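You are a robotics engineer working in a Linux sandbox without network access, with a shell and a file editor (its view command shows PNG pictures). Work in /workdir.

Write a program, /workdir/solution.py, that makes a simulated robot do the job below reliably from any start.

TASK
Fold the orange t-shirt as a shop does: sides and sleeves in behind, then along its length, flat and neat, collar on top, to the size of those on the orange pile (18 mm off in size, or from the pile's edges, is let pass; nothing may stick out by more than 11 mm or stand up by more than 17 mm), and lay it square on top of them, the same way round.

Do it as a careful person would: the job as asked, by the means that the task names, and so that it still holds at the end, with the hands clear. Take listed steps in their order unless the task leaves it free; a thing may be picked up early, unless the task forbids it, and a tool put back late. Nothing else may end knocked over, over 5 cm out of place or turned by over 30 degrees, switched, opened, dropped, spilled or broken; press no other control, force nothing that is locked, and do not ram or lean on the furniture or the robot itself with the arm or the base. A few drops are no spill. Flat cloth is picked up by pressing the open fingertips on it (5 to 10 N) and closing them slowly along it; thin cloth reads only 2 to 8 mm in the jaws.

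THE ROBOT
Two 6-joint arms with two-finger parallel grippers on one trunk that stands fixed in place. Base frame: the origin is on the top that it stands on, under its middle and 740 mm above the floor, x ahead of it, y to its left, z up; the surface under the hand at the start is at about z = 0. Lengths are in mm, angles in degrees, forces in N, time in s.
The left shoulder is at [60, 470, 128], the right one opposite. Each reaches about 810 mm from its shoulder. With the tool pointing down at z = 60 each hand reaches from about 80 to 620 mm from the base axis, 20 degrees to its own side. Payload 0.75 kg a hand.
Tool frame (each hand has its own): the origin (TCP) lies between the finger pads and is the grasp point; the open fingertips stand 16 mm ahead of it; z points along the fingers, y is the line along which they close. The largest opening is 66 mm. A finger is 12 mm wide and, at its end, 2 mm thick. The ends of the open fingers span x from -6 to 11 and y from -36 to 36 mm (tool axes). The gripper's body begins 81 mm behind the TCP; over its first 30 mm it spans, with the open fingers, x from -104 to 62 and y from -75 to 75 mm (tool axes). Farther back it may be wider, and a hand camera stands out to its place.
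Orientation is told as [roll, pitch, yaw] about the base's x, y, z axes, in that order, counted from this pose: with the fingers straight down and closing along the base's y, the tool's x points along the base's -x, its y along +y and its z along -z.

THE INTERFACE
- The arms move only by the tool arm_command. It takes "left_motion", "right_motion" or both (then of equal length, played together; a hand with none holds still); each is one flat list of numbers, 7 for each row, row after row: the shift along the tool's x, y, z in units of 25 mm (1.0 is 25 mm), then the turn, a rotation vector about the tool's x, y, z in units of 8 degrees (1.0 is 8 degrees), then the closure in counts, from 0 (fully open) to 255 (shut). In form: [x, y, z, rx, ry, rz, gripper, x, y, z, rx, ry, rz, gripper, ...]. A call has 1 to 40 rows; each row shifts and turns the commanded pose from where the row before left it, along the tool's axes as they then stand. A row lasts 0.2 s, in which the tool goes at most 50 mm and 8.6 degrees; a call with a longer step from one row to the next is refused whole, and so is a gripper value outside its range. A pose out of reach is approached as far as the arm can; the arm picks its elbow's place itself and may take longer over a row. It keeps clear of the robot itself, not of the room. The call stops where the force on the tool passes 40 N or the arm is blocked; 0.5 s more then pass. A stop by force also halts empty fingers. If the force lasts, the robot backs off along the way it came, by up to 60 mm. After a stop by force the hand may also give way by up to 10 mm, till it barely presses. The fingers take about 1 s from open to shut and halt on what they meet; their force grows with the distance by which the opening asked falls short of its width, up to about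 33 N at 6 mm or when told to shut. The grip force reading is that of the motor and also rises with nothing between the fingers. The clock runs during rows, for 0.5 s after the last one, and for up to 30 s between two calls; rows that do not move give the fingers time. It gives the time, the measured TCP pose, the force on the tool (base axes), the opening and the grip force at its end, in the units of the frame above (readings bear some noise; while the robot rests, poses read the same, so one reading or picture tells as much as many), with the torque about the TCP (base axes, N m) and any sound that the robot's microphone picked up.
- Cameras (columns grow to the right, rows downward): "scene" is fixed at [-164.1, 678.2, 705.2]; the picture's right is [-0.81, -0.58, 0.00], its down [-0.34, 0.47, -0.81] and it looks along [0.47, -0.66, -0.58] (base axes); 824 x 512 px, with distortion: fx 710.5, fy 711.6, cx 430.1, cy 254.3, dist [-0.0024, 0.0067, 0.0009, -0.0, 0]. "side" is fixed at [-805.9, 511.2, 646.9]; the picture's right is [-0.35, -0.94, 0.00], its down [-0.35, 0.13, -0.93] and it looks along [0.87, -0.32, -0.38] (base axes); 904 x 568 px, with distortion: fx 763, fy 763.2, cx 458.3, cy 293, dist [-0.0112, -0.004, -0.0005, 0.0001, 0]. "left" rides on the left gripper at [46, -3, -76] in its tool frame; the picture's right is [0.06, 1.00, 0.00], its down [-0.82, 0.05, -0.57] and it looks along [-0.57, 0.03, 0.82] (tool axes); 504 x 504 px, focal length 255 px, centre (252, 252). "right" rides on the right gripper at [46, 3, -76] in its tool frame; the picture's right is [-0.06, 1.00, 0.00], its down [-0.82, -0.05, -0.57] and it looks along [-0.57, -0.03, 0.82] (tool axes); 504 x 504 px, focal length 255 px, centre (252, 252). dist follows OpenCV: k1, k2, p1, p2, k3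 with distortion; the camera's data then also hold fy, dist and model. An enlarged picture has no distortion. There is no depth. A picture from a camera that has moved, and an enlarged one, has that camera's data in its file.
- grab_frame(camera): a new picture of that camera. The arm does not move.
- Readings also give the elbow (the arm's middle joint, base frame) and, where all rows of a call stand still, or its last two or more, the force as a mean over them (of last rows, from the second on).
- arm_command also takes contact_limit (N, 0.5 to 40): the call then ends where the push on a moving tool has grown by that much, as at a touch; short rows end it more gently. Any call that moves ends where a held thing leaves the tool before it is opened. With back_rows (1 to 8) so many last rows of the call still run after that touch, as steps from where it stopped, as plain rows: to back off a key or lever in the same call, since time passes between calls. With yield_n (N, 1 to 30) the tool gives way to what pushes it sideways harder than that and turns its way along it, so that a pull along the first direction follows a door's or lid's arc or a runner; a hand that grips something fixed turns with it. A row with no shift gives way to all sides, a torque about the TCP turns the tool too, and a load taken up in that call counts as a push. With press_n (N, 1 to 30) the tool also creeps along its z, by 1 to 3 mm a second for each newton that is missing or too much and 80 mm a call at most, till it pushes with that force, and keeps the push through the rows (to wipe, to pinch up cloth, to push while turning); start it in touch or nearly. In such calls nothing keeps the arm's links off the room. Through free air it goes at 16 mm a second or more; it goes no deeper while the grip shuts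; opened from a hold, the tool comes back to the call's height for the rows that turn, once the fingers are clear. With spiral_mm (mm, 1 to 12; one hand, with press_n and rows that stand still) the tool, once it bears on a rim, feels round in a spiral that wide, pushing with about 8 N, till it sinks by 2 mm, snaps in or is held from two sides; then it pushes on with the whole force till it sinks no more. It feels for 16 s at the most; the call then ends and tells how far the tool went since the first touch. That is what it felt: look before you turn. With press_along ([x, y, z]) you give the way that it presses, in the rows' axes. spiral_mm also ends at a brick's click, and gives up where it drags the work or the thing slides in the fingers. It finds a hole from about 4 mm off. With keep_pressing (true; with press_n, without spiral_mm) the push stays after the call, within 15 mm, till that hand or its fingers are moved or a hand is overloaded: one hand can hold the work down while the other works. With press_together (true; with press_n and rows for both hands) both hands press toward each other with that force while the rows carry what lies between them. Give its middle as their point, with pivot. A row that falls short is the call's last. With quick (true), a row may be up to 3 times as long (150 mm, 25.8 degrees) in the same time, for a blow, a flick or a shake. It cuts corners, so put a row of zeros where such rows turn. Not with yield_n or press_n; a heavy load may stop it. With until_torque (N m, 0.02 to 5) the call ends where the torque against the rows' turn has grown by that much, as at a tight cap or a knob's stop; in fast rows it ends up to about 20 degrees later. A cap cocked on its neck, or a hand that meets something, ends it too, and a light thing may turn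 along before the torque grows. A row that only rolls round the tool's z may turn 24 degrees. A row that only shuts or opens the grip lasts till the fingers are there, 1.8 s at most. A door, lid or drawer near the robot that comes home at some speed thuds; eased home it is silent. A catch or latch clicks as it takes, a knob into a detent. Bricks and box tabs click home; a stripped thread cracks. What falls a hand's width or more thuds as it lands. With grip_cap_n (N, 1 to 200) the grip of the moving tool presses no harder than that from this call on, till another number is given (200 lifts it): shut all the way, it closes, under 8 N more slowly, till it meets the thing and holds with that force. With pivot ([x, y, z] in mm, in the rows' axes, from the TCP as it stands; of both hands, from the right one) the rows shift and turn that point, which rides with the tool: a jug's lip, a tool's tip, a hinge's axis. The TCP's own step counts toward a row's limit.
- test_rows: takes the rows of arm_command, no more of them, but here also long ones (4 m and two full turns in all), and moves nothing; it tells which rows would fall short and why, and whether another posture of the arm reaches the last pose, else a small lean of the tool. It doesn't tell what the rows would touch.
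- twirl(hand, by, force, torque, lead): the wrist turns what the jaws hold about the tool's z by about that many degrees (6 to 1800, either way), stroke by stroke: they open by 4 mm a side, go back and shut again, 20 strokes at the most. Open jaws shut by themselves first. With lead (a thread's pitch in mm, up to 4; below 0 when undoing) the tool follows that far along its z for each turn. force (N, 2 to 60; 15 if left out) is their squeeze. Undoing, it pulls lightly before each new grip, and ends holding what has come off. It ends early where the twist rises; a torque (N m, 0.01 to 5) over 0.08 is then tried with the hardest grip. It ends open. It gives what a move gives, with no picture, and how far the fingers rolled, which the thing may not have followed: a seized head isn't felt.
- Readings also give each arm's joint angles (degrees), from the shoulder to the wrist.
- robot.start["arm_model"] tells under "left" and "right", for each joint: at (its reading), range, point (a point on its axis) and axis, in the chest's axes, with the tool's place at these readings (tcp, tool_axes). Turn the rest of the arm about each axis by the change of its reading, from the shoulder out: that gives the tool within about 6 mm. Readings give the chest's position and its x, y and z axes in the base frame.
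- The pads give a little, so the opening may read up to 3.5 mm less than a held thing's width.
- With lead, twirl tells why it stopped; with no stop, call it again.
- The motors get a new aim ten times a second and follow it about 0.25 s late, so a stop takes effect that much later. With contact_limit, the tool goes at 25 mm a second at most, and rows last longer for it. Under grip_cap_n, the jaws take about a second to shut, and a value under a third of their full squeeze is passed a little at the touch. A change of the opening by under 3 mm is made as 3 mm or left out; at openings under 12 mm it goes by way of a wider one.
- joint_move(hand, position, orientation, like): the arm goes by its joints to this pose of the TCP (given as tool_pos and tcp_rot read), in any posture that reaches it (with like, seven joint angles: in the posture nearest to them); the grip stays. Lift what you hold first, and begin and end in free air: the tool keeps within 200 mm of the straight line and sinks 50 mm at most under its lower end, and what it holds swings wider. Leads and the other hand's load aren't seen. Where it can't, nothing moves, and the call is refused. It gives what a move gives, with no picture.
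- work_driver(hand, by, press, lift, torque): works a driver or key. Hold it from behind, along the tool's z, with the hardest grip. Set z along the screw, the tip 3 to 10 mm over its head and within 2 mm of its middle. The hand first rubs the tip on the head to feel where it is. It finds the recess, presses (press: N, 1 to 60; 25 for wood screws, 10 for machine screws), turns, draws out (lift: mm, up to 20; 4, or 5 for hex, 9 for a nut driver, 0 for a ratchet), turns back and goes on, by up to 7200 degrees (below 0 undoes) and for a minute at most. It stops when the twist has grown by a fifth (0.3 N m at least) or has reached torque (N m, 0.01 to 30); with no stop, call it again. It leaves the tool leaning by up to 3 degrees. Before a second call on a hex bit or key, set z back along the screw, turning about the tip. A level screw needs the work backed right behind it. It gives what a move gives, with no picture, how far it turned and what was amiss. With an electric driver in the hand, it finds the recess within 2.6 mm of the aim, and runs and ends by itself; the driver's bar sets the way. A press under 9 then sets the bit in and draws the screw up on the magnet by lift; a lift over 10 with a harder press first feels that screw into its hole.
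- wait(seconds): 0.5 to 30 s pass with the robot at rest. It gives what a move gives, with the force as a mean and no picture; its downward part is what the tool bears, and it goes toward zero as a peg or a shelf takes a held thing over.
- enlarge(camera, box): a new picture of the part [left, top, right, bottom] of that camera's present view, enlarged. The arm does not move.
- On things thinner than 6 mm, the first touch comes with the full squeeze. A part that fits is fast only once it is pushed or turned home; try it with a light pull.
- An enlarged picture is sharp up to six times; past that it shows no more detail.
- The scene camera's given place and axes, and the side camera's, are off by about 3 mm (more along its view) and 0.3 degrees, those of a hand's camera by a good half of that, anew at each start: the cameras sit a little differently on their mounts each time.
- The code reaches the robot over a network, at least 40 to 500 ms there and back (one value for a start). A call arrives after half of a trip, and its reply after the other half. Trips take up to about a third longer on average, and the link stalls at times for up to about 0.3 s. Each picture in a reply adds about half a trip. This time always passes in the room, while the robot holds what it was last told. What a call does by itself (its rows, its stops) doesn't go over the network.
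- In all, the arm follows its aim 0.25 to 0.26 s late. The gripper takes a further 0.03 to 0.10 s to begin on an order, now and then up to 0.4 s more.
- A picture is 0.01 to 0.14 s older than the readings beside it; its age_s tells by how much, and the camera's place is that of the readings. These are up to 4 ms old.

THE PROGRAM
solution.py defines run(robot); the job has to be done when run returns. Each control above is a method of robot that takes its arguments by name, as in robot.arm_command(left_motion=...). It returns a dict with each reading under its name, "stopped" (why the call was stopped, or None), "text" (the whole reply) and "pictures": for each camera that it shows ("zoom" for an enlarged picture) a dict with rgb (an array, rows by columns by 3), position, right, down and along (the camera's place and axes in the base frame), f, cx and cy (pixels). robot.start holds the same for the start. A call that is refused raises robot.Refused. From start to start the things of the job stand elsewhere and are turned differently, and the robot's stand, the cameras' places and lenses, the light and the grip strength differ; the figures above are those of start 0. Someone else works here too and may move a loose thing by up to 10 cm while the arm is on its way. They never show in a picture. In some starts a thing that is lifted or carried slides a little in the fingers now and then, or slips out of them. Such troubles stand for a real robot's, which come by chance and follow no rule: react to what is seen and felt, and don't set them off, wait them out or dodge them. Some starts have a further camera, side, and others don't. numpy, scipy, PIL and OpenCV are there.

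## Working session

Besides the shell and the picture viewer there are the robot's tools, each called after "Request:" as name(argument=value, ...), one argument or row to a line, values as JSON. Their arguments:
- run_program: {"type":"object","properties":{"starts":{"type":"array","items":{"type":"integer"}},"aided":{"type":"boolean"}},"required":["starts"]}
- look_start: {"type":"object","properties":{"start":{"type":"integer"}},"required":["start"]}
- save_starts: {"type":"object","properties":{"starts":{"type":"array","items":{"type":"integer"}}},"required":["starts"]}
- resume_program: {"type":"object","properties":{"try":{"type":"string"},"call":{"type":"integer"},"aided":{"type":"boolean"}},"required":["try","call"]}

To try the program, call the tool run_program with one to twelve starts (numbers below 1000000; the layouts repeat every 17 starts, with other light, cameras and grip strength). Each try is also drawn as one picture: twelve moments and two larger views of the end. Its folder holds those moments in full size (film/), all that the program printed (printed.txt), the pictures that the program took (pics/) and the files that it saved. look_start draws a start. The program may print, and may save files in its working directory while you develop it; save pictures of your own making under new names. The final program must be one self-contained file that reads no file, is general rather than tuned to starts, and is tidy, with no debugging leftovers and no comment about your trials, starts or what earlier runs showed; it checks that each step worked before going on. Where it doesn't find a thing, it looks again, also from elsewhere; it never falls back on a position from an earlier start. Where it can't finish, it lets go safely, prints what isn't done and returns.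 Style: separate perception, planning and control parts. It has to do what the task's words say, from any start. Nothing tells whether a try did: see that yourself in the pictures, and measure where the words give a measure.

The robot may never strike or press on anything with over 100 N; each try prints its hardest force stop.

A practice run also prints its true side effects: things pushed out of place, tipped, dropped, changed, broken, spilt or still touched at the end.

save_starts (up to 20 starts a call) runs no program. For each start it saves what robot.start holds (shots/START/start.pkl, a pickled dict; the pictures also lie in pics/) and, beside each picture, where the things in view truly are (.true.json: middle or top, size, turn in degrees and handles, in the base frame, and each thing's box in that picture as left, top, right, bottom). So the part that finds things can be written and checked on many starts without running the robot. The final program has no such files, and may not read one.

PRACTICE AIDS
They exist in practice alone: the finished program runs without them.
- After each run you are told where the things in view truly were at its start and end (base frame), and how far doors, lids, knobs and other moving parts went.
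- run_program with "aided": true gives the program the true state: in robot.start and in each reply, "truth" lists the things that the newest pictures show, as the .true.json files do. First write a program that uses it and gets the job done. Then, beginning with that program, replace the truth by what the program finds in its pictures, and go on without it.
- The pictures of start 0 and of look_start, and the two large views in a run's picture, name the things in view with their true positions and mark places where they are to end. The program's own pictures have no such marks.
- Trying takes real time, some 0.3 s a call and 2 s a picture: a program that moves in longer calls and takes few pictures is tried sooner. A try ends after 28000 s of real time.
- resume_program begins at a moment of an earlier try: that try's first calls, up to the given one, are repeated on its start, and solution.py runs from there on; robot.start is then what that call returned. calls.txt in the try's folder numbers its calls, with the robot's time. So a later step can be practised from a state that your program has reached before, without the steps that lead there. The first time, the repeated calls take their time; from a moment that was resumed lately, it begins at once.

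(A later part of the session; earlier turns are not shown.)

View /tmp/a.png

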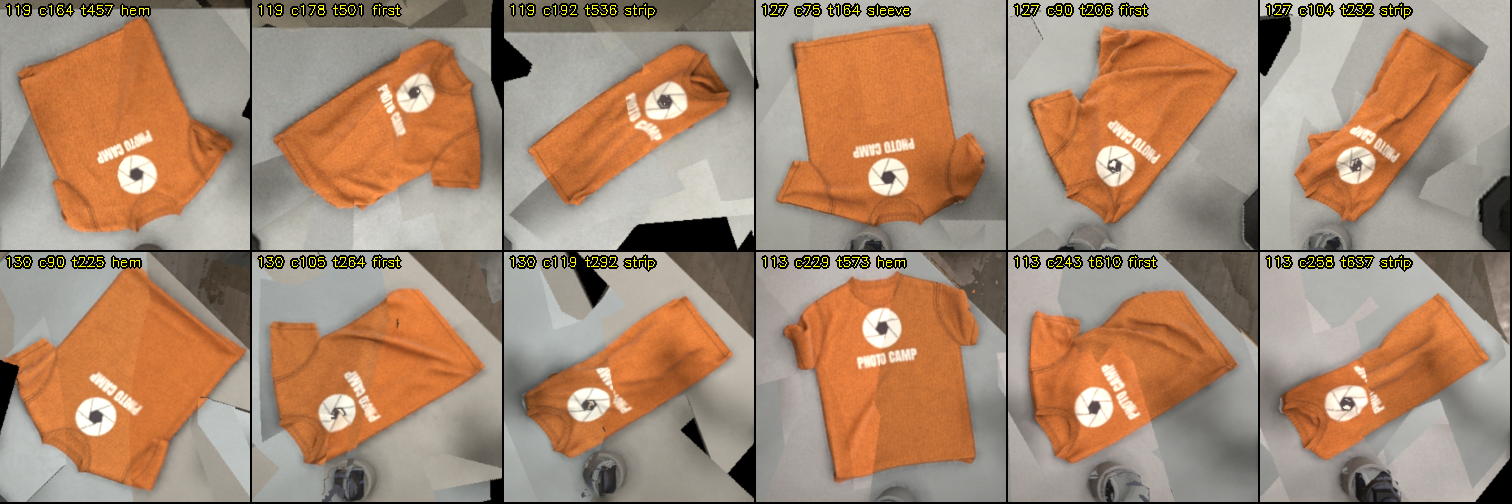

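```bash
cd /workdir; wc -l src/*; cat src/80_job.py
```

```text
    26 src/00_head.py
   195 src/10_geometry.py
   210 src/20_camera.py
    85 src/30_map.py
   197 src/35_pile.py
   242 src/40_shirt.py
   101 src/45_folded.py
   293 src/50_armplan.py
   183 src/52_routes.py
   272 src/55_site.py
    92 src/57_moves.py
   148 src/70_rig.py
   148 src/75_skills.py
   403 src/80_job.py
  2595 total


# =============================================================================
# The job
# =============================================================================

WHOLE_TABLE = at_height(np.mgrid[-20:800:80, -600:601:80].reshape(2, -1).T, 0.0)
TIME_LIMIT, TIME_FOR_AN_ATTEMPT = 1200.0, 280.0      # s
MOST_TROUBLES = 14
MOST_SPREADING_COST, MOST_FOLDING_COST = 135.0, 80.0


class Job:
    """The steps of the job, each checked before the next."""

    def __init__(self, robot):
        self.rig = Rig(robot)
        self.hands = Handler(self.rig)
        self.reach = Reach()
        self.random = np.random.default_rng(1)
        self.table = self.site = self.top = None
        self.pile = self.mark = None         # where the pile is now, and the print that shows on top of it
        self.found = None                    # the same when the pile was first seen
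        self.home = None                     # where the pile is to end, once it has been slid
        self.loaded = False                  # whether the shirt has been laid on the pile
        self.missed = []                     # places where a pinch caught nothing
        self.shaken = None                   # the frame in which the shirt was shaken out, while it lies so
        self.troubles = 0
        self.leniency = 1.0                  # by which the limits for a good fold widen as folds are rejected

    def may_go_on(self, time_needed=0.0):
        return self.rig.reading["time_s"] + time_needed < TIME_LIMIT and self.troubles < MOST_TROUBLES

    def plan_site(self):
        self.site = Site(self.table, self.pile, self.home or self.pile, self.reach)

    # ----- looking -----

    def survey(self):
        """Calibrate, and find the table, the pile and the shirt."""
        rig, used, views = self.rig, {hand: [] for hand in HANDS}, []
        fixed = [View(name, picture, rig.calibration) for name, picture in rig.robot.start["pictures"].items() if name not in HANDS]
        for _ in range(3):
            views += self.hands.look_at(WHOLE_TABLE, used, 3)
            cloth = cloth_in_view(views)[0]
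            if len(cloth) < 100:
                continue
            close = self.hands.look_at(spots_around(cloth, 25.0, 30.0, 35.0), used, 3)
            views += close
            agreement = calibrate(rig.calibration, views[-14:] + fixed)
            trace("calib", 100 * agreement); rig.robot.extra['cal'] = rig.calibration.values  #dev
            self.found = find_pile(views[-12:]) if agreement > 0.5 else None
            if self.found:
                self.pile, self.mark = self.found
                self.table, self.top = find_table(views), TopView(close, pile=self.pile)
                trace("pile", self.pile.centre, bearing(self.pile.ahead), self.pile.local(self.mark.centre), self.mark.height); rig.robot.extra['pile'] = vars(self.pile); truth()  #dev
                return
        raise Trouble("the shirt and the pile were not found")

    def print_on_pile(self, views):
        """The print that was last seen on top of the pile, as these views show it; None if they don't."""
        mark = find_print(views, self.mark.centre, self.mark.height)
        if mark and self.loaded:
            mark.ahead = self.mark.ahead     # the text curls round the soft shirt's fold, and tells no direction
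        alike = mark and abs(mark.height - self.mark.height) < 16.0 and abs(mark.offset_from(self.mark)[1]) < 35.0
        return mark if alike else None

    def move_pile(self, pile):
        self.pile, self.mark = pile, self.mark.moved_like(self.pile, pile)

    def locate_pile(self, expected):
        """Look for the pile where it is expected; returns whether it was seen."""
        self.move_pile(expected)
        used, views = {hand: [] for hand in HANDS}, []
        for margin in (160.0, 200.0, 260.0):
            views += self.hands.look_at(spots_around([self.mark.centre], margin, self.mark.height), used, 2)
            mark = self.print_on_pile(views)
            if mark:
                self.pile, self.mark = self.pile.moved_like(self.mark, mark), mark
                trace("pileat", self.pile.centre, bearing(self.pile.ahead), mark.height, len(views)); truth()  #dev
                return True
        trace("pile unseen")  #dev
        return False

    def inspect(self, places, z=3.0):
        """Look at the shirt, which should be at these places, till all its outline is seen."""
        used, self.shaken = {hand: [] for hand in HANDS}, None
        views = self.hands.look_at(spots_around(places, 70.0, 0.0, 55.0), used, 2)
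        mark = self.print_on_pile(views)
        if mark and mark.offset_from(self.mark)[0] > 20.0:
            self.locate_pile(self.pile.moved_like(self.mark, mark))
            self.plan_site()
        for _ in range(3):
            self.top = TopView(views, z=z, pile=self.pile)
            unseen = self.top.unseen_rim() if self.top.shows_cloth() else WHOLE_TABLE
            if len(unseen) < 40:
                break
            views += self.hands.look_at(spots_around(unseen, 130.0), used)
        DEV_inspected(self, len(views), z)  #dev

    def recover(self, trouble, places):
        """Put down what is held after a step has failed, and look at the shirt anew."""
        print("Trying again, since %s." % trouble)
        trace("trouble", trouble)  #dev
        self.troubles += 1
        lifted = any(self.rig.tip(hand)[2] > 70.0 for hand in self.hands.holding)
        self.missed += [self.rig.tip(hand) for hand in self.hands.empty()]
        self.hands.put_down()
        self.inspect(spots_around([MIDDLE], 250.0) if lifted or not len(places) else places)

    def doubt(self, points):
        """A cost for pinching again where a pinch has caught nothing."""
        return 12.0 * sum(norm(points - place).min() < 35.0 for place in self.missed)

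    # ----- moving the pile -----

    def slide_pile(self, goal, tolerance=NEAR_ENOUGH):
        """Slide the pile till it is near a place; returns whether it was seen where it ended."""
        seen = False
        height, force = (PILE_HEIGHT + 12.0, 14.0) if self.loaded else (PILE_HEIGHT - 1.0, 11.0)
        for _ in range(4):
            plan = plan_drag(self.pile, goal, height) if self.pile.offset_from(goal)[0] > tolerance else None
            if plan is None:
                break
            hand, path = plan
            self.home, shift = self.home or self.pile, (path.tcp[-1] - path.tcp[0])[:2]
            try:
                self.hands.drag(hand, path, force)
            except Trouble:
                self.hands.put_down()
                shift = shift / 2
            seen = self.locate_pile(replace(self.pile, centre=self.pile.centre + shift))
        return seen or self.locate_pile(self.pile)

    def make_room(self):
        """Slide the pile aside if it lies where the shirt has to be spread."""
        self.plan_site()
        goal = self.site.parking(self.top.places())
        trace("park", goal.centre)  #dev
        if self.pile.offset_from(goal)[0] > 60.0:
            self.slide_pile(goal, 60.0)
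            self.plan_site()

    def fetch_pile(self, strip):
        """Slide the pile to where both hands reach over it."""
        if self.home is None:
            self.locate_pile(self.pile)
            self.home = home_between(self.found[0], self.pile)
        self.plan_site()
        grasp, room = waist_grasp(self.top, strip), replace(strip, length=strip.length + 20.0, width=strip.width + 30.0)
        goals = (goal for goal in self.site.stagings_beside(room) if plan_stacking(grasp, self.site.on_left, strip, goal, self.home))
        goal = next(goals, None)
        if goal is None:
            raise Trouble("the hands can't carry the shirt to the pile")
        trace("fetch", goal.centre)  #dev
        if not self.slide_pile(goal, 22.0):
            raise Trouble("the pile isn't seen")

    def pile_is_home(self):
        return self.home is None or (np.abs(self.pile.offset_from(self.home)) < [40.0, 25.0]).all()

    # ----- spreading -----

    def pinch_alone(self, hand, pinch, top=None):
        tilt, spin = pinch.posture(hand, self.pile)
        point = pinch.point if top is None else fingers_fit(top, pinch.point[:2], spin + 90.0, Touch.opening, 24.0)
        self.hands.pinch({hand: fingertip_pose(point, tilt, spin)})

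    def pinch_a_corner(self):
        """Pinch a corner of the cloth that stands well out, or else its part on the pile; returns the hand that has it."""
        options = [(-300.0, Pinch(at_height(corner, PILE_HEIGHT + 6.0), 0.0, 90.0), None)
                   for corner in [*self.pile.corners(-40.0), self.pile.centre]]
        if self.top.shows_cloth():
            options += [(score - 15 * self.site.crowding(pinch.point[None], 45.0, 25.0), pinch, self.top)
                        for score, pinch in corner_pinches(self.top, self.shaken)]
        _, hand, pinch, top = max(
            ((score - 10 * self.doubt(pinch.point[None]) - 6 * pinch.cost(hand, self.pile) - self.random.uniform(0, 25), hand, pinch, top)
             for score, pinch, top in options for hand in HANDS), key=lambda option: option[0])
        self.pinch_alone(hand, pinch, top)
        if self.loaded:
            self.loaded, self.mark = False, self.found[1].moved_like(self.found[0], self.pile)
        return hand

    def draw_out(self, hand):
        """Let the cloth hang from one hand, draw it out on the table and pinch its far end with the other."""
        line, other = self.site.for_drawing_out(hand), OTHER[hand]
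        self.hands.carry(plan_drawing_out(hand, *self.hands.start_of(hand), line, self.pile), 48.0)
        used = {other: []}
        for margin in (90.0, 200.0):
            views = self.hands.look_at(spots_around(line.point(np.arange(0, 200, 40.0), 0.0), margin), used)
            top = TopView(views, pile=self.pile)
            trace("tail", len(views)); truth()  #dev
            if top.shows_cloth(2000.0):
                self.pinch_alone(other, tail_pinch(top, self.rig.tip(hand)), top)
                return norm(self.rig.tip("left") - self.rig.tip("right"))
        raise Trouble("the cloth's end isn't seen")

    def shake_out(self):
        """Find two far corners of the cloth by letting it hang, and lay it out by them."""
        hand = self.pinch_a_corner()
        span = self.draw_out(hand)
        for wanted in (480.0, 440.0):
            trace("span", span)  #dev
            if span > wanted:
                break
            self.hands.let_go([hand])
            self.rig.travel({hand: parked(hand)})
            hand = OTHER[hand]
            span = self.draw_out(hand)
        frame = self.site.for_shaking_out(span)
        trace("shake", span, frame.centre, bearing(frame.ahead)); self.tag = "shake"  #dev
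        self.hands.carry(plan_shaking_out({hand: self.hands.start_of(hand) for hand in HANDS}, span, frame, self.site), 45.0)
        self.hands.let_go(HANDS)
        self.inspect(np.vstack([frame.point(-depth, np.linspace(-1, 1, 9) * (span / 2 - 0.4 * depth)) for depth in (0, 100, 200, 300)]))
        self.shaken = frame

    def lay_out(self, seen, tried):
        """Lay the shirt out by the best grasp, less readily by one that was tried; returns how it was laid, or None if none serves."""
        options = []
        for (onward, grasp), hand in itertools.product(spreading_grasps(seen, tried[-1].hold if tried else None), HANDS):
            goal, cost = self.site.placements.best(self.site.laying_cost(grasp.hold, hand))
            cost += self.site.grasp_cost(grasp, hand) + self.doubt(grasp.points)
            options.append((cost + onward + 40.0 * sum(done.hold is grasp.hold for done in tried), grasp, hand, goal))
        trace("options", [(round(min(o[0], 999)), o[1].hold is BY_HEM, o[2][0]) for o in options])  #dev
        for cost, grasp, hand, goal in sorted(options, key=lambda option: option[0])[:5]:
            paths = plan_lay_in_frame(grasp, hand, goal, self.pile) if cost < MOST_SPREADING_COST else None
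            if paths:
                self.tag = 'hem' if grasp.hold is BY_HEM else 'sleeve'  #dev
                trace("lay", self.tag, hand, grasp.points, goal.centre, bearing(goal.ahead), grasp.face_up, grasp.more_leeway, grasp.more_depth)  #dev
                self.hands.lay(paths, grasp.hold, goal)
                tried.append(grasp)
                self.inspect(goal.point(*np.vstack([PATTERN.points[::10], 0.5 * PATTERN.points[::20]]).T))
                return grasp.outcome(goal)
        return None

    # ----- folding -----

    def fold_first_side(self, flat):
        """Fold one side of the flat shirt in behind; returns the strip to expect and that side, or None if the arms can't."""
        site, options = self.site, []
        for grasp, hand in itertools.product([side_grasp(self.top, flat, side) for side in (1, -1)], HANDS):
            cost = site.grasp_cost(grasp, hand) + self.doubt(grasp.points)
            if cost < MOST_FOLDING_COST:
                goal, laying = site.for_first_fold(grasp.hold, hand)
                tucking = site.tucking_cost(grasp.hold, hand)[site.placements.distance(flat).argmin()] + IMPOSSIBLE * (not site.suits_waist(flat))
                options += [(cost + laying, grasp, hand, goal), (cost + tucking, grasp, hand, flat)]
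        trace("first options", [(round(min(o[0], 999)), int(o[1].hold.way[1]), o[2][0], o[3] is flat) for o in options])  #dev
        for cost, grasp, hand, goal in sorted(options, key=lambda option: option[0])[:3]:
            paths = (plan_tuck if goal is flat else plan_lay_in_frame)(grasp, hand, goal, self.pile) if cost < MOST_FOLDING_COST else None
            if paths:
                trace("first", goal is flat, hand, grasp.hold.way[1], grasp.points, goal.centre, bearing(goal.ahead)); self.tag = "first"  #dev
                self.hands.lay(paths, grasp.hold, goal)
                self.inspect(goal.point(*PATTERN.points[::10].T), 6.0)
                return goal, int(grasp.hold.way[1])
        return None

    def fold_second_side(self, strip, done):
        """Fold the other side in behind, to suit the first, and again if it sticks out; returns the strip, or None if it is amiss."""
        for _ in range(3):
            halves = ((measure_half_folded(self.top, strip, side, self.leniency), side) for side in (done, -done))
            strip, done = next((half for half in halves if half[0]), (None, done))
            if strip is None:
                return None
            grasp = side_grasp(self.top, strip, -done)
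            hands = sorted(HANDS, key=lambda hand: self.site.grasp_cost(grasp, hand))
            paths = plan_tuck(grasp, hands[0], strip, self.pile) or plan_tuck(grasp, hands[1], strip, self.pile)
            if paths is None:
                return None
            try:
                trace("second", hands[0], grasp.points, strip.centre, bearing(strip.ahead)); self.tag = "strip"  #dev
                self.hands.lay(paths, grasp.hold, strip)
            except Trouble as trouble:
                self.recover(trouble, strip.point(*PATTERN.points[::10].T))
                continue
            self.inspect(strip.covering(), 9.0)
            finished = measure_strip(self.top, strip, self.leniency)
            if finished:
                return finished
        return None

    def make_strip(self, spoilt):
        """Spread the shirt, from scratch if it is spoilt, and fold both its sides in behind; returns the strip that is left."""
        tried, laid = [], None
        while self.may_go_on():
            try:
                seen = Sighting(self.top, laid) if self.top.shows_cloth() and not spoilt else None
                trace("seen", *(["collar" * bool(seen.collar), "hem" * bool(seen.hem), seen.hem and seen.hem.width, "up" * seen.face_up, "flat" * bool(seen.flat)] if seen else []))  #dev
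                folded = seen and seen.flat and self.fold_first_side(seen.flat)
                if folded:
                    spoilt = True
                    strip = self.fold_second_side(*folded)
                    if strip:
                        return strip
                    self.leniency += 0.15
                laid = self.lay_out(seen, tried) if seen and not spoilt else None
                if laid is None:
                    self.shake_out()
                    spoilt, tried = False, []
            except Trouble as trouble:
                laid = None
                self.recover(trouble, self.top.places())
        raise Trouble("the shirt could not be spread and folded")

    # ----- stacking -----

    def stack(self, strip):
        """Fold the strip along its length as it is laid on the pile."""
        while strip and self.troubles < MOST_TROUBLES:
            grasp = waist_grasp(self.top, strip)
            paths = plan_stacking(grasp, self.site.on_left, strip, self.pile, self.home)
            if paths is None:
                raise Trouble("the hands can't carry the shirt to the pile")
            try:
                trace("stack", grasp.points, strip.centre, bearing(strip.ahead), self.pile.centre, bearing(self.pile.ahead))  #dev
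                self.hands.lay(paths, BY_WAIST, self.pile)
                self.loaded, self.top, self.mark = True, TopView([]), replace(self.mark, height=LOADED_HEIGHT)
                return
            except Trouble as trouble:
                self.recover(trouble, strip.covering())
                strip = measure_strip(self.top, strip, self.leniency)
        raise Trouble("the shirt came undone on its way to the pile")

    def pat_humps(self, views):
        """Press down the humps that these views show on the folded shirt; returns whether there were any."""
        humps = find_humps(top_surface(views, self.pile), 10.0)
        for hump in humps:
            place = self.pile.point(*np.clip(self.pile.local(hump), 32.0 - PILE_SIZE / 2, PILE_SIZE / 2 - 32.0))
            pat = Pinch(at_height(place, PILE_HEIGHT + 12.0), 0.0, 90.0)
            hand = min(HANDS, key=lambda hand: pat.cost(hand, self.pile))
            trace("pat", self.pile.local(hump), hump[2])  #dev
            try:
                self.hands.pat(hand, fingertip_pose(pat.point, *pat.posture(hand, self.pile)))
            except Trouble:
                self.hands.put_down()
        return bool(humps)

    def smooth_packet(self):
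        """Flatten the folded shirt and check it, twice if it seems amiss; raises Trouble if it is."""
        used, views = {hand: [] for hand in HANDS}, []
        for _ in range(2):
            views += self.hands.look_round(self.pile, used)
            DEV_packet(self, views, 'stacked')  #dev
            if self.pat_humps(views):
                used = {hand: [] for hand in HANDS}
                views = self.hands.look_round(self.pile, used)
                DEV_packet(self, views, 'patted')  #dev
            mark = find_print(views, self.pile.centre, LOADED_HEIGHT)
            self.mark = replace(mark, ahead=self.pile.ahead) if mark else self.mark
            fault = packet_fault(views, mark, self.pile)
            trace("packet", len(views), fault, *([self.pile.local(mark.centre), mark.offset_from(self.pile)[1], mark.height] if mark else []))  #dev
            if fault is None:
                return
        raise Trouble(fault)

    def return_pile(self):
        """Slide the pile, with the shirt on it, back to its place; raises Trouble if the shirt has slid on it."""
        if self.pile.offset_from(self.home)[0] > NEAR_ENOUGH:
            seen = self.slide_pile(self.home)
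            views = self.hands.look_round(self.pile, {hand: [] for hand in HANDS})
            DEV_packet(self, views, 'back')  #dev
            if not seen or np.median(overhangs(views, self.pile, PILE_HEIGHT + 6.0), 1).max() > OFF_SIZE + 4.0:
                raise Trouble("the shirt has slid on the pile")
            self.pat_humps(views)

    def attempt(self, again):
        """Fold the shirt and lay it on the pile; returns what went wrong, or None."""
        try:
            if again and not self.loaded:
                self.inspect(spots_around([MIDDLE], 250.0))
            self.make_room()
            strip = self.make_strip(spoilt=again)
            self.fetch_pile(strip)
            self.stack(strip)
            self.smooth_packet()
            self.return_pile()
        except Trouble as trouble:
            trace("failed", trouble)  #dev
            self.troubles += 1
            self.hands.put_down()
            return str(trouble)
        return None

    def run(self):
        """Do the job; returns what is left undone."""
        self.survey()
        fault = self.attempt(again=False)
        while fault and self.may_go_on(TIME_FOR_AN_ATTEMPT):
            print("Folding the shirt anew, since %s." % fault)
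            fault = self.attempt(again=True)
        if not self.pile_is_home():
            self.slide_pile(self.home)
        self.rig.travel({hand: parked(hand) for hand in HANDS})
        return [words for words in (fault, None if self.pile_is_home() else "the pile isn't back in its place") if words]


def run(robot):
    job = Job(robot)
    try:
        undone = job.run()
    except Trouble as trouble:
        job.hands.put_down()
        undone = [str(trouble)]
    print("Not done: %s." % "; ".join(undone) if undone else "The shirt lies folded on the pile.")
```

```bash
cd /workdir; cat src/75_skills.py; cat src/35_pile.py; cat dev/final.sh dev/build.sh; cat dev/e9.py
```

```text
class Handler:
    """What the hands can do with cloth: look at it, pinch it, carry it and let it go."""
    HOVER = 24.0

    def __init__(self, rig):
        self.rig = rig
        self.lookouts = Lookouts(rig.calibration)
        self.holding = set()

    def look_at(self, points, used, rounds=1, facing=UP):
        """Pictures of these points by the hands in `used`, from postures that differ from those listed there."""
        rig, hands, seen, views = self.rig, list(used), np.zeros(len(points)), []
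        for _ in range(rounds):
            goals = {}
            for hand in hands:
                joints, seen = self.lookouts.choose(hand, points, facing, seen, rig.joints(hand), used[hand])
                used[hand].append(joints)
                goals[hand] = forward(hand, joints)
            with suppress(Trouble):
                rig.travel(goals, closure={hand: OPEN for hand in hands}, rest=1)
            views += [rig.look(hand) for hand in hands]
        return views

    def look_round(self, pile, used):
        """Pictures of the pile's top and, from outside, of its edges."""
        places = replace(pile, length=pile.length + 50.0, width=pile.width + 50.0).covering(60.0)
        local = pile.local(places)
        outward = np.sign(local) * (np.abs(local) > PILE_SIZE / 2) @ pile.axes()
        return self.look_at(at_height(places, PILE_HEIGHT), used, 3, unit(at_height(outward, 0.6)))

    def start_of(self, hand):
        """A hand's fingertips, and its tilt and spin, from which its next path begins."""
        tcp, axes = self.rig.target(hand)
        return tcp + TIP * axes[:, 2], tilt_and_spin(axes)

    def aim_error(self, hand, pose):
        return pose[0] + TIP * pose[1][:, 2] - self.rig.tip(hand)

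    def press(self, poses, opening, force):
        """Set the open fingertips down on the cloth in these poses, and press with this force."""
        rig = self.rig
        goals = {hand: (tcp + 60.0 * UP, axes) for hand, (tcp, axes) in poses.items()}
        for hand in set(HANDS) - set(poses) - self.holding:
            goals[hand] = parked(hand)
        rig.travel(goals, closure={hand: closure_for(opening) for hand in poses})
        rig.follow({hand: straight_path(rig.target(hand), (tcp + self.HOVER * UP, axes)) for hand, (tcp, axes) in poses.items()},
                   speed=25.0)
        rig.shift({hand: self.aim_error(hand, pose) + pressing_offset(hand, *pose, force) for hand, pose in poses.items()}, speed=12.0)
        for _ in range(3):
            excess = {hand: rig.pressure(hand) - force for hand in poses}
            amends = {hand: np.clip(excess[hand], -8.0, 12.0) * compliance(hand, poses[hand][0]) * UP
                      for hand in poses if not -2.5 < excess[hand] < 6.0}
            if not amends:
                break
            rig.shift(amends, speed=12.0, rest=1)

    def pat(self, hand, pose):
        """Press the cloth down with the open fingertips."""
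        self.press({hand: pose}, 36.0, 10.0)
        self.rig.shift({hand: 70.0 * UP}, speed=25.0)

    def drag(self, hand, path, force):
        """Slide the pile along under the open fingertips, and make up for how far the soft arm trails."""
        rig = self.rig
        self.press({hand: (path.tcp[0], path.axes[0])}, FULL_OPENING, force)
        depth = rig.target(hand)[0][2] - path.tcp[0, 2]
        rig.follow({hand: Path(path.tcp + depth * UP, path.axes)}, speed=22.0, turning=6.0, press_n=force - 3.0)
        lag = self.aim_error(hand, (path.tcp[-1], path.axes[-1])) * [1, 1, 0]
        trace("dragged", lag, rig.pressure(hand))  #dev
        if norm(lag) > 12.0:
            rig.shift({hand: 0.65 * lag}, speed=15.0, press_n=force - 3.0)
            trace("dragged on", self.aim_error(hand, (path.tcp[-1], path.axes[-1])), rig.pressure(hand))  #dev
        rig.shift({hand: 75.0 * UP}, speed=25.0)

    def pinch(self, poses, touch=Touch()):
        """Pinch up the cloth in these poses; raises Trouble if a hand stays empty."""
        self.press(poses, touch.opening, touch.force)
        force = {hand: self.rig.pressure(hand) for hand in poses}  #dev
        self.holding |= set(poses)
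        self.rig.fingers({hand: SHUT for hand in poses}, touch.rows)
        trace("pinched", *[x for h in poses for x in (h, self.aim_error(h, poses[h]), self.rig.gap(h), tilt_and_spin(poses[h][1])[0], force[h])])  #dev
        self.check_hold()

    def empty(self):
        """The hands that should hold cloth and don't."""
        return sorted(hand for hand in self.holding if self.rig.gap(hand) < 0.8)

    def check_hold(self):
        if self.empty():
            raise Trouble("the %s hand holds no cloth" % self.empty()[0])

    def carry(self, paths, speed):
        self.rig.follow(paths, speed=speed)
        self.check_hold()

    def lay(self, paths, hold, frame):
        """Pinch the cloth at the start of these paths, carry it along them and let it go at their end, in this frame."""
        self.pinch({hand: (path.tcp[0], path.axes[0]) for hand, path in paths.items()}, hold.touch)
        self.carry(paths, hold.speed)
        if hold not in (BY_SLEEVES, BY_HEM):
            self.rig.shift({hand: self.aim_error(hand, (path.tcp[-1], path.axes[-1])) for hand, path in paths.items()}, speed=10.0, rest=1)
        trace("placed", *[x for h, p in paths.items() for x in (h, self.rig.tip(h), self.aim_error(h, (p.tcp[-1], p.axes[-1])), tilt_and_spin(p.axes[-1])[0], self.rig.pressure(h))])  #dev
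        self.let_go(list(paths), hold.touch.release, hold.touch.stroke * hold.way @ frame.axes())

    def let_go(self, hands, opening=Touch.release, stroke=np.zeros(2)):
        """Open the fingers, draw them off the cloth along a vector, and rise."""
        self.rig.fingers({hand: closure_for(opening) for hand in hands}, rows=3)
        self.holding -= set(hands)
        paths = {}
        for hand in hands:
            tip, (tilt, spin) = self.start_of(hand)
            route = tip + at_height(np.outer([0.0, 0.5, 1.0, 1.0, 1.0], stroke), np.array([0.0, 1.0, 3.0, 35.0, 70.0]))
            paths[hand] = carry_path(hand, route, spin, tilt, None, wish=tilt)[0]
        self.rig.follow(paths, speed=25.0)

    def put_down(self):
        """Lower whatever the hands still hold towards the middle of the table, let it go, and lift them clear."""
        for hand in sorted(HANDS, key=lambda hand: (hand in self.holding, self.rig.gap(hand))):
            tip, (tilt, spin) = self.start_of(hand)
            with suppress(Trouble):
                if hand in self.holding and hand not in self.empty() and tip[2] > 110.0:
                    route = np.linspace(tip, at_height(MIDDLE + [0.0, SIDE[hand] * 110.0], 85.0), 15)
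                    self.rig.follow({hand: carry_path(hand, route, spin, tilt, None)[0]}, speed=35.0)
            with suppress(Trouble):
                if hand in self.holding or tip[2] < 110.0:
                    self.let_go([hand])
                if tip[2] > 110.0:
                    self.rig.travel({hand: parked(hand)})
        self.holding.clear()


def compliance(hand, place):
    """By how many mm the soft arm gives for each newton with which it presses on this place."""
    return (norm((place - SHOULDER[hand])[:2]) / 570.0) ** 2


def pressing_offset(hand, tcp, axes, force):
    """Where to aim from a place on the table so that the soft arm, which slides outward, presses on that place."""
    lean = np.sqrt(max(1 - axes[2, 2] ** 2, 0.0))
    touch = 1.6 + lean * (11.0 if axes[2, 0] < 0 else 6.0)
    return at_height(-0.3 * force * unit((tcp - SHOULDER[hand])[:2]), touch - force * compliance(hand, tcp))


def parked(hand):
    """A pose on the hand's own side, out of the other one's way."""
    return np.array([330.0, SIDE[hand] * 450.0, 260.0]), TOOL_DOWN


# =============================================================================
# Perception: the print and the pile
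# =============================================================================

PACKET_LENGTH, PACKET_WIDTH = PILE_SIZE = np.array([244.0, 215.0])      # a folded shirt, as on the pile
PILE_HEIGHT, LOADED_HEIGHT = 42.0, 62.0      # of the pile without and with the new shirt
DISC_RADIUS = 47.0                           # the print: a pale disc with a dark eye ...
TEXT_BELOW_DISC, TEXT_SIZE = 80.0, (26.0, 150.0)   # ... and a line of text on the side away from the collar


def find_disc(rgb, grid):
    """Where a top-down picture shows the printed disc most clearly: its middle and a score up to 1."""
    orange, value = is_orange(rgb), rgb.max(-1).astype(np.float32)
    if not orange.any():
        return None, 0.0
    pale = ~orange & (value > 0.8 * np.median(value[orange]))
    reach = int((DISC_RADIUS + 18) / grid.step)
    radius = norm(np.stack(np.mgrid[-reach:reach + 1, -reach:reach + 1], -1)) * grid.step

    def share(mask, inner, outer):
        ring = ((radius >= inner) & (radius < outer)).astype(np.float32)
        return cv2.filter2D(mask.astype(np.float32), -1, ring / ring.sum(), borderType=cv2.BORDER_CONSTANT)

    score = (share(pale, 20, DISC_RADIUS) * share(orange, DISC_RADIUS, DISC_RADIUS + 16)
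             * (0.3 + 0.7 * share(~pale, 0, 12)))
    best = np.unravel_index(score.argmax(), grid.shape)
    return grid.to_table(best[::-1]), float(score[best])


def print_direction(rgb, grid, disc):
    """The unit vector from the text to the disc, which points at the collar, and how clear the text is."""
    orange = is_orange(rgb)
    pale = (~orange & (rgb.max(-1) > 0.8 * np.median(rgb.max(-1)[orange]))).astype(np.float32)
    angles = np.arange(0.0, 360.0, 1.0)
    ahead = heading(angles)[:, None, None]

    def band(mask, first, last):
        down = np.arange(first, last + 1, 3.0)[:, None, None]
        across = np.linspace(-0.5, 0.5, 40)[:, None] * TEXT_SIZE[1]
        return grid.sample(mask, disc - down * ahead + across * left_of(ahead)).mean((1, 2))

    near, far = TEXT_BELOW_DISC - TEXT_SIZE[0] / 2, TEXT_BELOW_DISC + TEXT_SIZE[0] / 2
    score = band(pale, near, far) * band(orange, near - 14, near - 2) * (0.5 + 0.5 * band(orange, far + 2, far + 8))
    score = ndimage.gaussian_filter1d(score, 2.0, mode="wrap")
    return heading(angles[score.argmax()]), float(score.max())


@dataclass
class Print(Box):
    """The print on a shirt that lies face up: the middle of its disc, the way to the collar, and its height."""
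    height: float = 0.0


def sharpest(views, point, count=5):
    """The views that show most detail at this point, the best first."""
    def detail(view):
        sight = point - view.position
        return view.shows(point) * view.focal[0] * sight[2] ** 2 / norm(sight) ** 3

    return sorted(views, key=detail, reverse=True)[:count]


def find_print(views, near, height):
    """The print near a place and at about this height, from the rays of all views that show it; None if none does."""
    grid = Grid(near - 190.0, near + 190.0, 1.5)
    sightings = []
    for view in views:
        disc, score = find_disc(view.top_down(view.rgb, grid, height), grid)
        if score > 0.55:
            sight = at_height(disc, height) - view.position
            sightings.append((view, unit(sight), view.focal[0] * sight[2] ** 2 / norm(sight) ** 3))
    if not sightings:
        return None
    seen, rays, weights = (list(part) for part in zip(*sightings))
    rays, weights, origins = np.array(rays), np.array(weights) ** 2, np.array([view.position for view in seen])
    across_ray = np.eye(3) - rays[:, :, None] * rays[:, None]
    trust, prior = weights / weights.max(), np.diag([0.0, 0.0, 0.01])
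    for _ in range(6):
        middle = np.linalg.solve(np.einsum("n,nij->ij", trust, across_ray) + prior,
                                 np.einsum("n,nij,nj->i", trust, across_ray, origins) + prior[2] * height)
        miss = norm(np.einsum("nij,nj->ni", across_ray, middle - origins))
        trust = weights / weights.max() / (1 + (miss / 3.0) ** 2)
    grid = Grid(middle[:2] - 135.0, middle[:2] + 135.0, 1.5)
    directions = [print_direction(seen[k].top_down(seen[k].rgb, grid, middle[2]), grid, middle[:2]) for k in np.argsort(-trust)[:5]]
    ahead = unit(sum(direction * score ** 2 for direction, score in directions))
    return Print(middle[:2], ahead, 2 * DISC_RADIUS, 2 * DISC_RADIUS, middle[2])


def measure_pile(views, mark):
    """The outline of the folded shirt that bears this print; None if its edges aren't seen."""
    views = sharpest(views, at_height(mark.centre, mark.height), 7)
    slants = np.array([edge_lines(view, mark)[1:, 1] for view in views])
    if np.isnan(slants).all():
        return None
    frame = replace(mark, ahead=heading(bearing(mark.ahead) + 0.6 * np.nanmedian(slants)))
    reaches = np.fmin.reduce([edge_lines(view, frame)[:, 0] for view in views]).reshape(2, 2)
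    offsets = (reaches - PILE_SIZE[:, None] / 2) * [1, -1]
    if np.isnan(offsets).all(1).any():
        return None
    return Box(frame.point(*np.nanmean(offsets, 1)), frame.ahead, *reaches.sum(1))


def edge_lines(view, mark):
    """The cloth's edges ahead of, behind, left and right of a print: how far out, and how slanted."""
    grid = Grid(mark.centre - 200.0, mark.centre + 200.0, 1.0)
    rgb = view.top_down(view.rgb, grid, mark.height - 10.0)
    usable = view.top_down(usable_pixels(view, None) * np.uint8(255), grid, mark.height - 10.0) > 250
    orange = is_orange(rgb)
    bare = ~orange & (rgb.max(-1) > 42) & usable
    out, aside = np.arange(175.0, 80.0, -1.0), np.linspace(-75.0, 75.0, 31)
    lines = np.full((4, 2), np.nan)
    for line, way in zip(lines, (mark.ahead, -mark.ahead, left_of(mark.ahead), -left_of(mark.ahead))):
        spots = mark.centre + out[:, None, None] * way + aside[:, None] * left_of(way)
        edge = (grid.sample(orange, spots) > 0.5).argmax(0)
        clear = (edge > 5) & (grid.sample(bare, spots)[edge - 5, np.arange(len(aside))] > 0.5)
        if clear.sum() > 15:
            line[:] = np.percentile(out[edge[clear]], 90), -np.degrees(np.polyfit(aside[clear], out[edge[clear]], 1)[0])
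    return lines


def cloth_in_view(views):
    """The places that any cloth covers, and the middles of the two clearest printed discs on it."""
    grid = Grid((-250.0, -750.0), (900.0, 750.0), 3.0)
    top = TopView(views, grid, 30.0)
    cloth, discs = grid.morph(top.cloth, cv2.MORPH_OPEN, 12), []
    rgb = top.rgb * grid.morph(cloth, cv2.MORPH_DILATE, 20)[..., None]
    for _ in range(2):
        disc, score = find_disc(rgb, grid)
        if score > 0.2:
            discs.append(disc)
            rgb[norm(grid.points() - disc) < 110.0] = 0
    return grid.points()[cloth], discs


def find_pile(views):
    """The printed patch of cloth that has the size and the height of the pile, and its print; None if there is none."""
    best = 45.0, None
    for disc in cloth_in_view(views)[1]:
        mark = find_print(views, disc, PILE_HEIGHT)
        outline = mark and measure_pile(views, mark)
        if outline:
            misfit = np.nan_to_num(np.abs([outline.length, outline.width] - PILE_SIZE), nan=12.0).sum() + abs(mark.height - PILE_HEIGHT)
            if misfit < best[0]:
                best = misfit, (replace(outline, length=PACKET_LENGTH, width=PACKET_WIDTH), mark)
    return best[1]


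def overhangs(views, pile, height):
    """How far cloth at this height stands out over the pile's front, rear, left and right edges, at many places along each."""
    outward = np.array([pile.ahead, -pile.ahead, left_of(pile.ahead), -left_of(pile.ahead)])
    halves = np.repeat(PILE_SIZE / 2, 2)
    aside = np.linspace(-1.0, 1.0, 21) * (halves[::-1, None] - 6.0)
    places = pile.centre + (halves[:, None] * outward)[:, None] + aside[..., None] * left_of(outward)[:, None]
    out = np.arange(-25.0, 70.0)
    points = at_height(places[:, :, None] + out[:, None] * outward[:, None, None], height)
    covered, free, dark = np.zeros((3,) + points.shape[:-1], int)
    for view in views:
        usable, cloth = usable_pixels(view, None), ndimage.binary_fill_holes(is_orange(view.rgb))
        column, row = np.moveaxis(view.project(points), -1, 0)
        for votes, pixels in ((covered, cloth), (free, ~cloth & ~is_dark(view.rgb)), (dark, ~cloth & is_dark(view.rgb))):
            votes += ndimage.map_coordinates((usable & pixels).astype(np.float32), [row, column], order=1) > 0.5
    solid = ndimage.binary_opening((free == 0) & (dark <= len(views) // 10) & (covered >= len(views) / 2), np.ones((1, 1, 5), bool))
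    return ndimage.minimum_filter1d(np.where(solid, out + 1.0, out[0]).max(-1), 2)


def top_surface(views, pile):
    """Points on top of the pile, each at the height where the views agree best on the cloth's weave."""
    grid = Grid(12.0 - PILE_SIZE / 2, PILE_SIZE / 2 - 12.0, 2.0)
    places, levels = pile.point(*np.moveaxis(grid.points(), -1, 0)), np.arange(PILE_HEIGHT, 105.0, 1.5)
    total, squares, count = np.zeros((3, len(levels)) + grid.shape, np.float32)
    for view in views:
        shade = np.log(view.rgb.mean(-1, dtype=np.float32) + 8.0)
        weave = np.tanh((cv2.GaussianBlur(shade, (0, 0), 0.7) - cv2.GaussianBlur(shade, (0, 0), 3.0)) / 0.05)
        layers = np.dstack([weave, usable_pixels(view, None).astype(np.float32)])
        for k, level in enumerate(levels):
            value, usable = np.moveaxis(cv2.remap(layers, view.project(at_height(places, level)).astype(np.float32), None, cv2.INTER_LINEAR), -1, 0)
            total[k] += value * (usable > 0.99)
            squares[k] += value ** 2 * (usable > 0.99)
            count[k] += usable > 0.99
    alike, most = (ndimage.gaussian_filter(part, (0, 3, 3)) for part in (total ** 2 - squares, squares * np.maximum(count - 1, 1)))
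    agreement = alike / (most + 1e-3)
    heights = levels[agreement.argmax(0)]
    sure = (agreement.max(0) > 0.25) & (ndimage.morphological_gradient(heights, 5) < 11.0)
    return at_height(places, ndimage.median_filter(heights, 7))[largest_patch(ndimage.binary_opening(sure, np.ones((7, 7), bool)))]


def find_humps(surface, rise, most=3):
    """The highest points of a surface that stand up by more than `rise`, one for each hump."""
    humps = []
    high = surface[surface[:, 2] > np.median(surface[:, 2]) + rise] if len(surface) else surface
    while len(high) > 12 and len(humps) < most:
        summit = high[high[:, 2] > high[:, 2].max() - 2.0]
        humps.append(summit[norm(summit - summit.mean(0)).argmin()])
        high = high[norm(high - humps[-1]) > 50.0]
    return humps
#!/bin/bash
cd /workdir; cat src/*.py | grep -v '#dev$' > ${1:-solution.py}; python3 -c "
import ast;ast.parse(open('${1:-solution.py}').read())"; grep -n -E "trace|truth|DEV|V\[" ${1:-solution.py}; wc -l ${1:-solution.py}; date
#!/bin/bash
cd /workdir; cat src/*.py "$@" > solution.py; python3 -c "
import ast;ast.parse(open('solution.py').read())"; date

# ---- development recorder ----
import pickle as _pickle, time as _time, traceback as _tb
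class Recorder:
    def __init__(s,robot):
        s._r=robot; s.start=robot.start; s.Refused=robot.Refused; s.log=[('start',{},s._slim(robot.start))]; s.truth=robot.start.get('truth'); s.f=open('trace.txt','w'); s.t=0; s.t0=_time.time(); s.extra={}
    def _slim(s,o):
        o=dict(o); o['pictures']={c:{**p,'rgb':cv2.imencode('.png',p['rgb'])[1].tobytes()} for c,p in o.get('pictures',{}).items()}; return o
    def note(s,*a):
        t=' '.join(str(np.round(x,1).tolist()) if isinstance(x,(np.ndarray,float)) else str(x) for x in a); s.f.write(f'# {t}\n'); s.f.flush(); s.log.append(('note',{},t))
    def __getattr__(s,name):
        def call(**k):
            t=_time.time(); o=getattr(s._r,name)(**k); dt=_time.time()-t
            s.log.append((name,k,s._slim(o))); s.truth=o.get('truth') or s.truth
            n=sum(1 for e in s.log if e[0] not in('note','start'))
            if 'left_tool_pos' in o:
                hs=[h for h in HANDS if h+'_motion' in k] or HANDS
                odd=[l for l in o['text'].split('\n') if not l.startswith(('time_s','left_','right_','chest','left joints','right joints'))]
                s.f.write(f"{n} {name} rows={len(k.get(hs[0]+'_motion',[]))//7} t={o['time_s']} real={dt:.0f} { {a:b for a,b in k.items() if 'motion' not in a} } "+' '.join(f"{h[0]}:{o[h+'_tool_pos']} F{o[h+'_wrist_force']} g{o[h+'_finger_gap']}" for h in hs)+(f" STOP {o['stopped']}" if o['stopped'] else '')+(' '+str(odd) if odd else '')+'\n')
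            else: s.f.write(f"{n} {name} {k} real={dt:.0f}\n")
            s.f.flush(); return o
        return call
    def shirt(s):
        return [t for t in s.truth if t['name']=='orange t-shirt'][0]
    def close(s):
        _pickle.dump((s.log,s.extra),open('log.pkl','wb')); print('real',round(_time.time()-s.t0))
def DEV_zoom(job,tag,centre,half):
    rig=job.rig
    for name,pic in rig.robot.start['pictures'].items():
        if name in HANDS: continue
        v=View(name,pic,rig.calibration); px=v.project(np.vstack([at_height(centre+heading(np.arange(0,360,30.))*half,z) for z in(0.,70.)])); H,W=v.rgb.shape[:2]
        lo,hi=np.maximum(px.min(0),0),np.minimum(px.max(0),[W,H])
        if (hi-lo>40).all():
            try: rig.zoom(name,[*lo,*hi])
            except Exception as e: trace('zoom refused',e)
def DEV_inspected(job,n,z):
    trace('inspect',getattr(job,'tag','trouble'),n,job.pile.centre,bearing(job.pile.ahead)); job.tag='trouble'; truth()
def DEV_packet(job,views,tag):
    trace('looked',tag,len(views or []),job.pile.centre,bearing(job.pile.ahead)); truth()
_run=run
def run(robot):
    global trace, truth
    rec=Recorder(robot); trace=rec.note
    def truth():
        for t in rec.truth or []:
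            if t['name']=='orange t-shirt': rec.note('truth',np.array(t['own_corners']+[t['neck']]),100*t['lies_open'],t['top_z'])
            elif t['name'].startswith('folded'): rec.note('ptruth',np.array(t['centre']),t['yaw']+90)
    try: DEV_main(rec)
    except Exception: print(_tb.format_exc()[-900:])
    finally: rec.close()
def DEV_main(rec): _run(rec)
```

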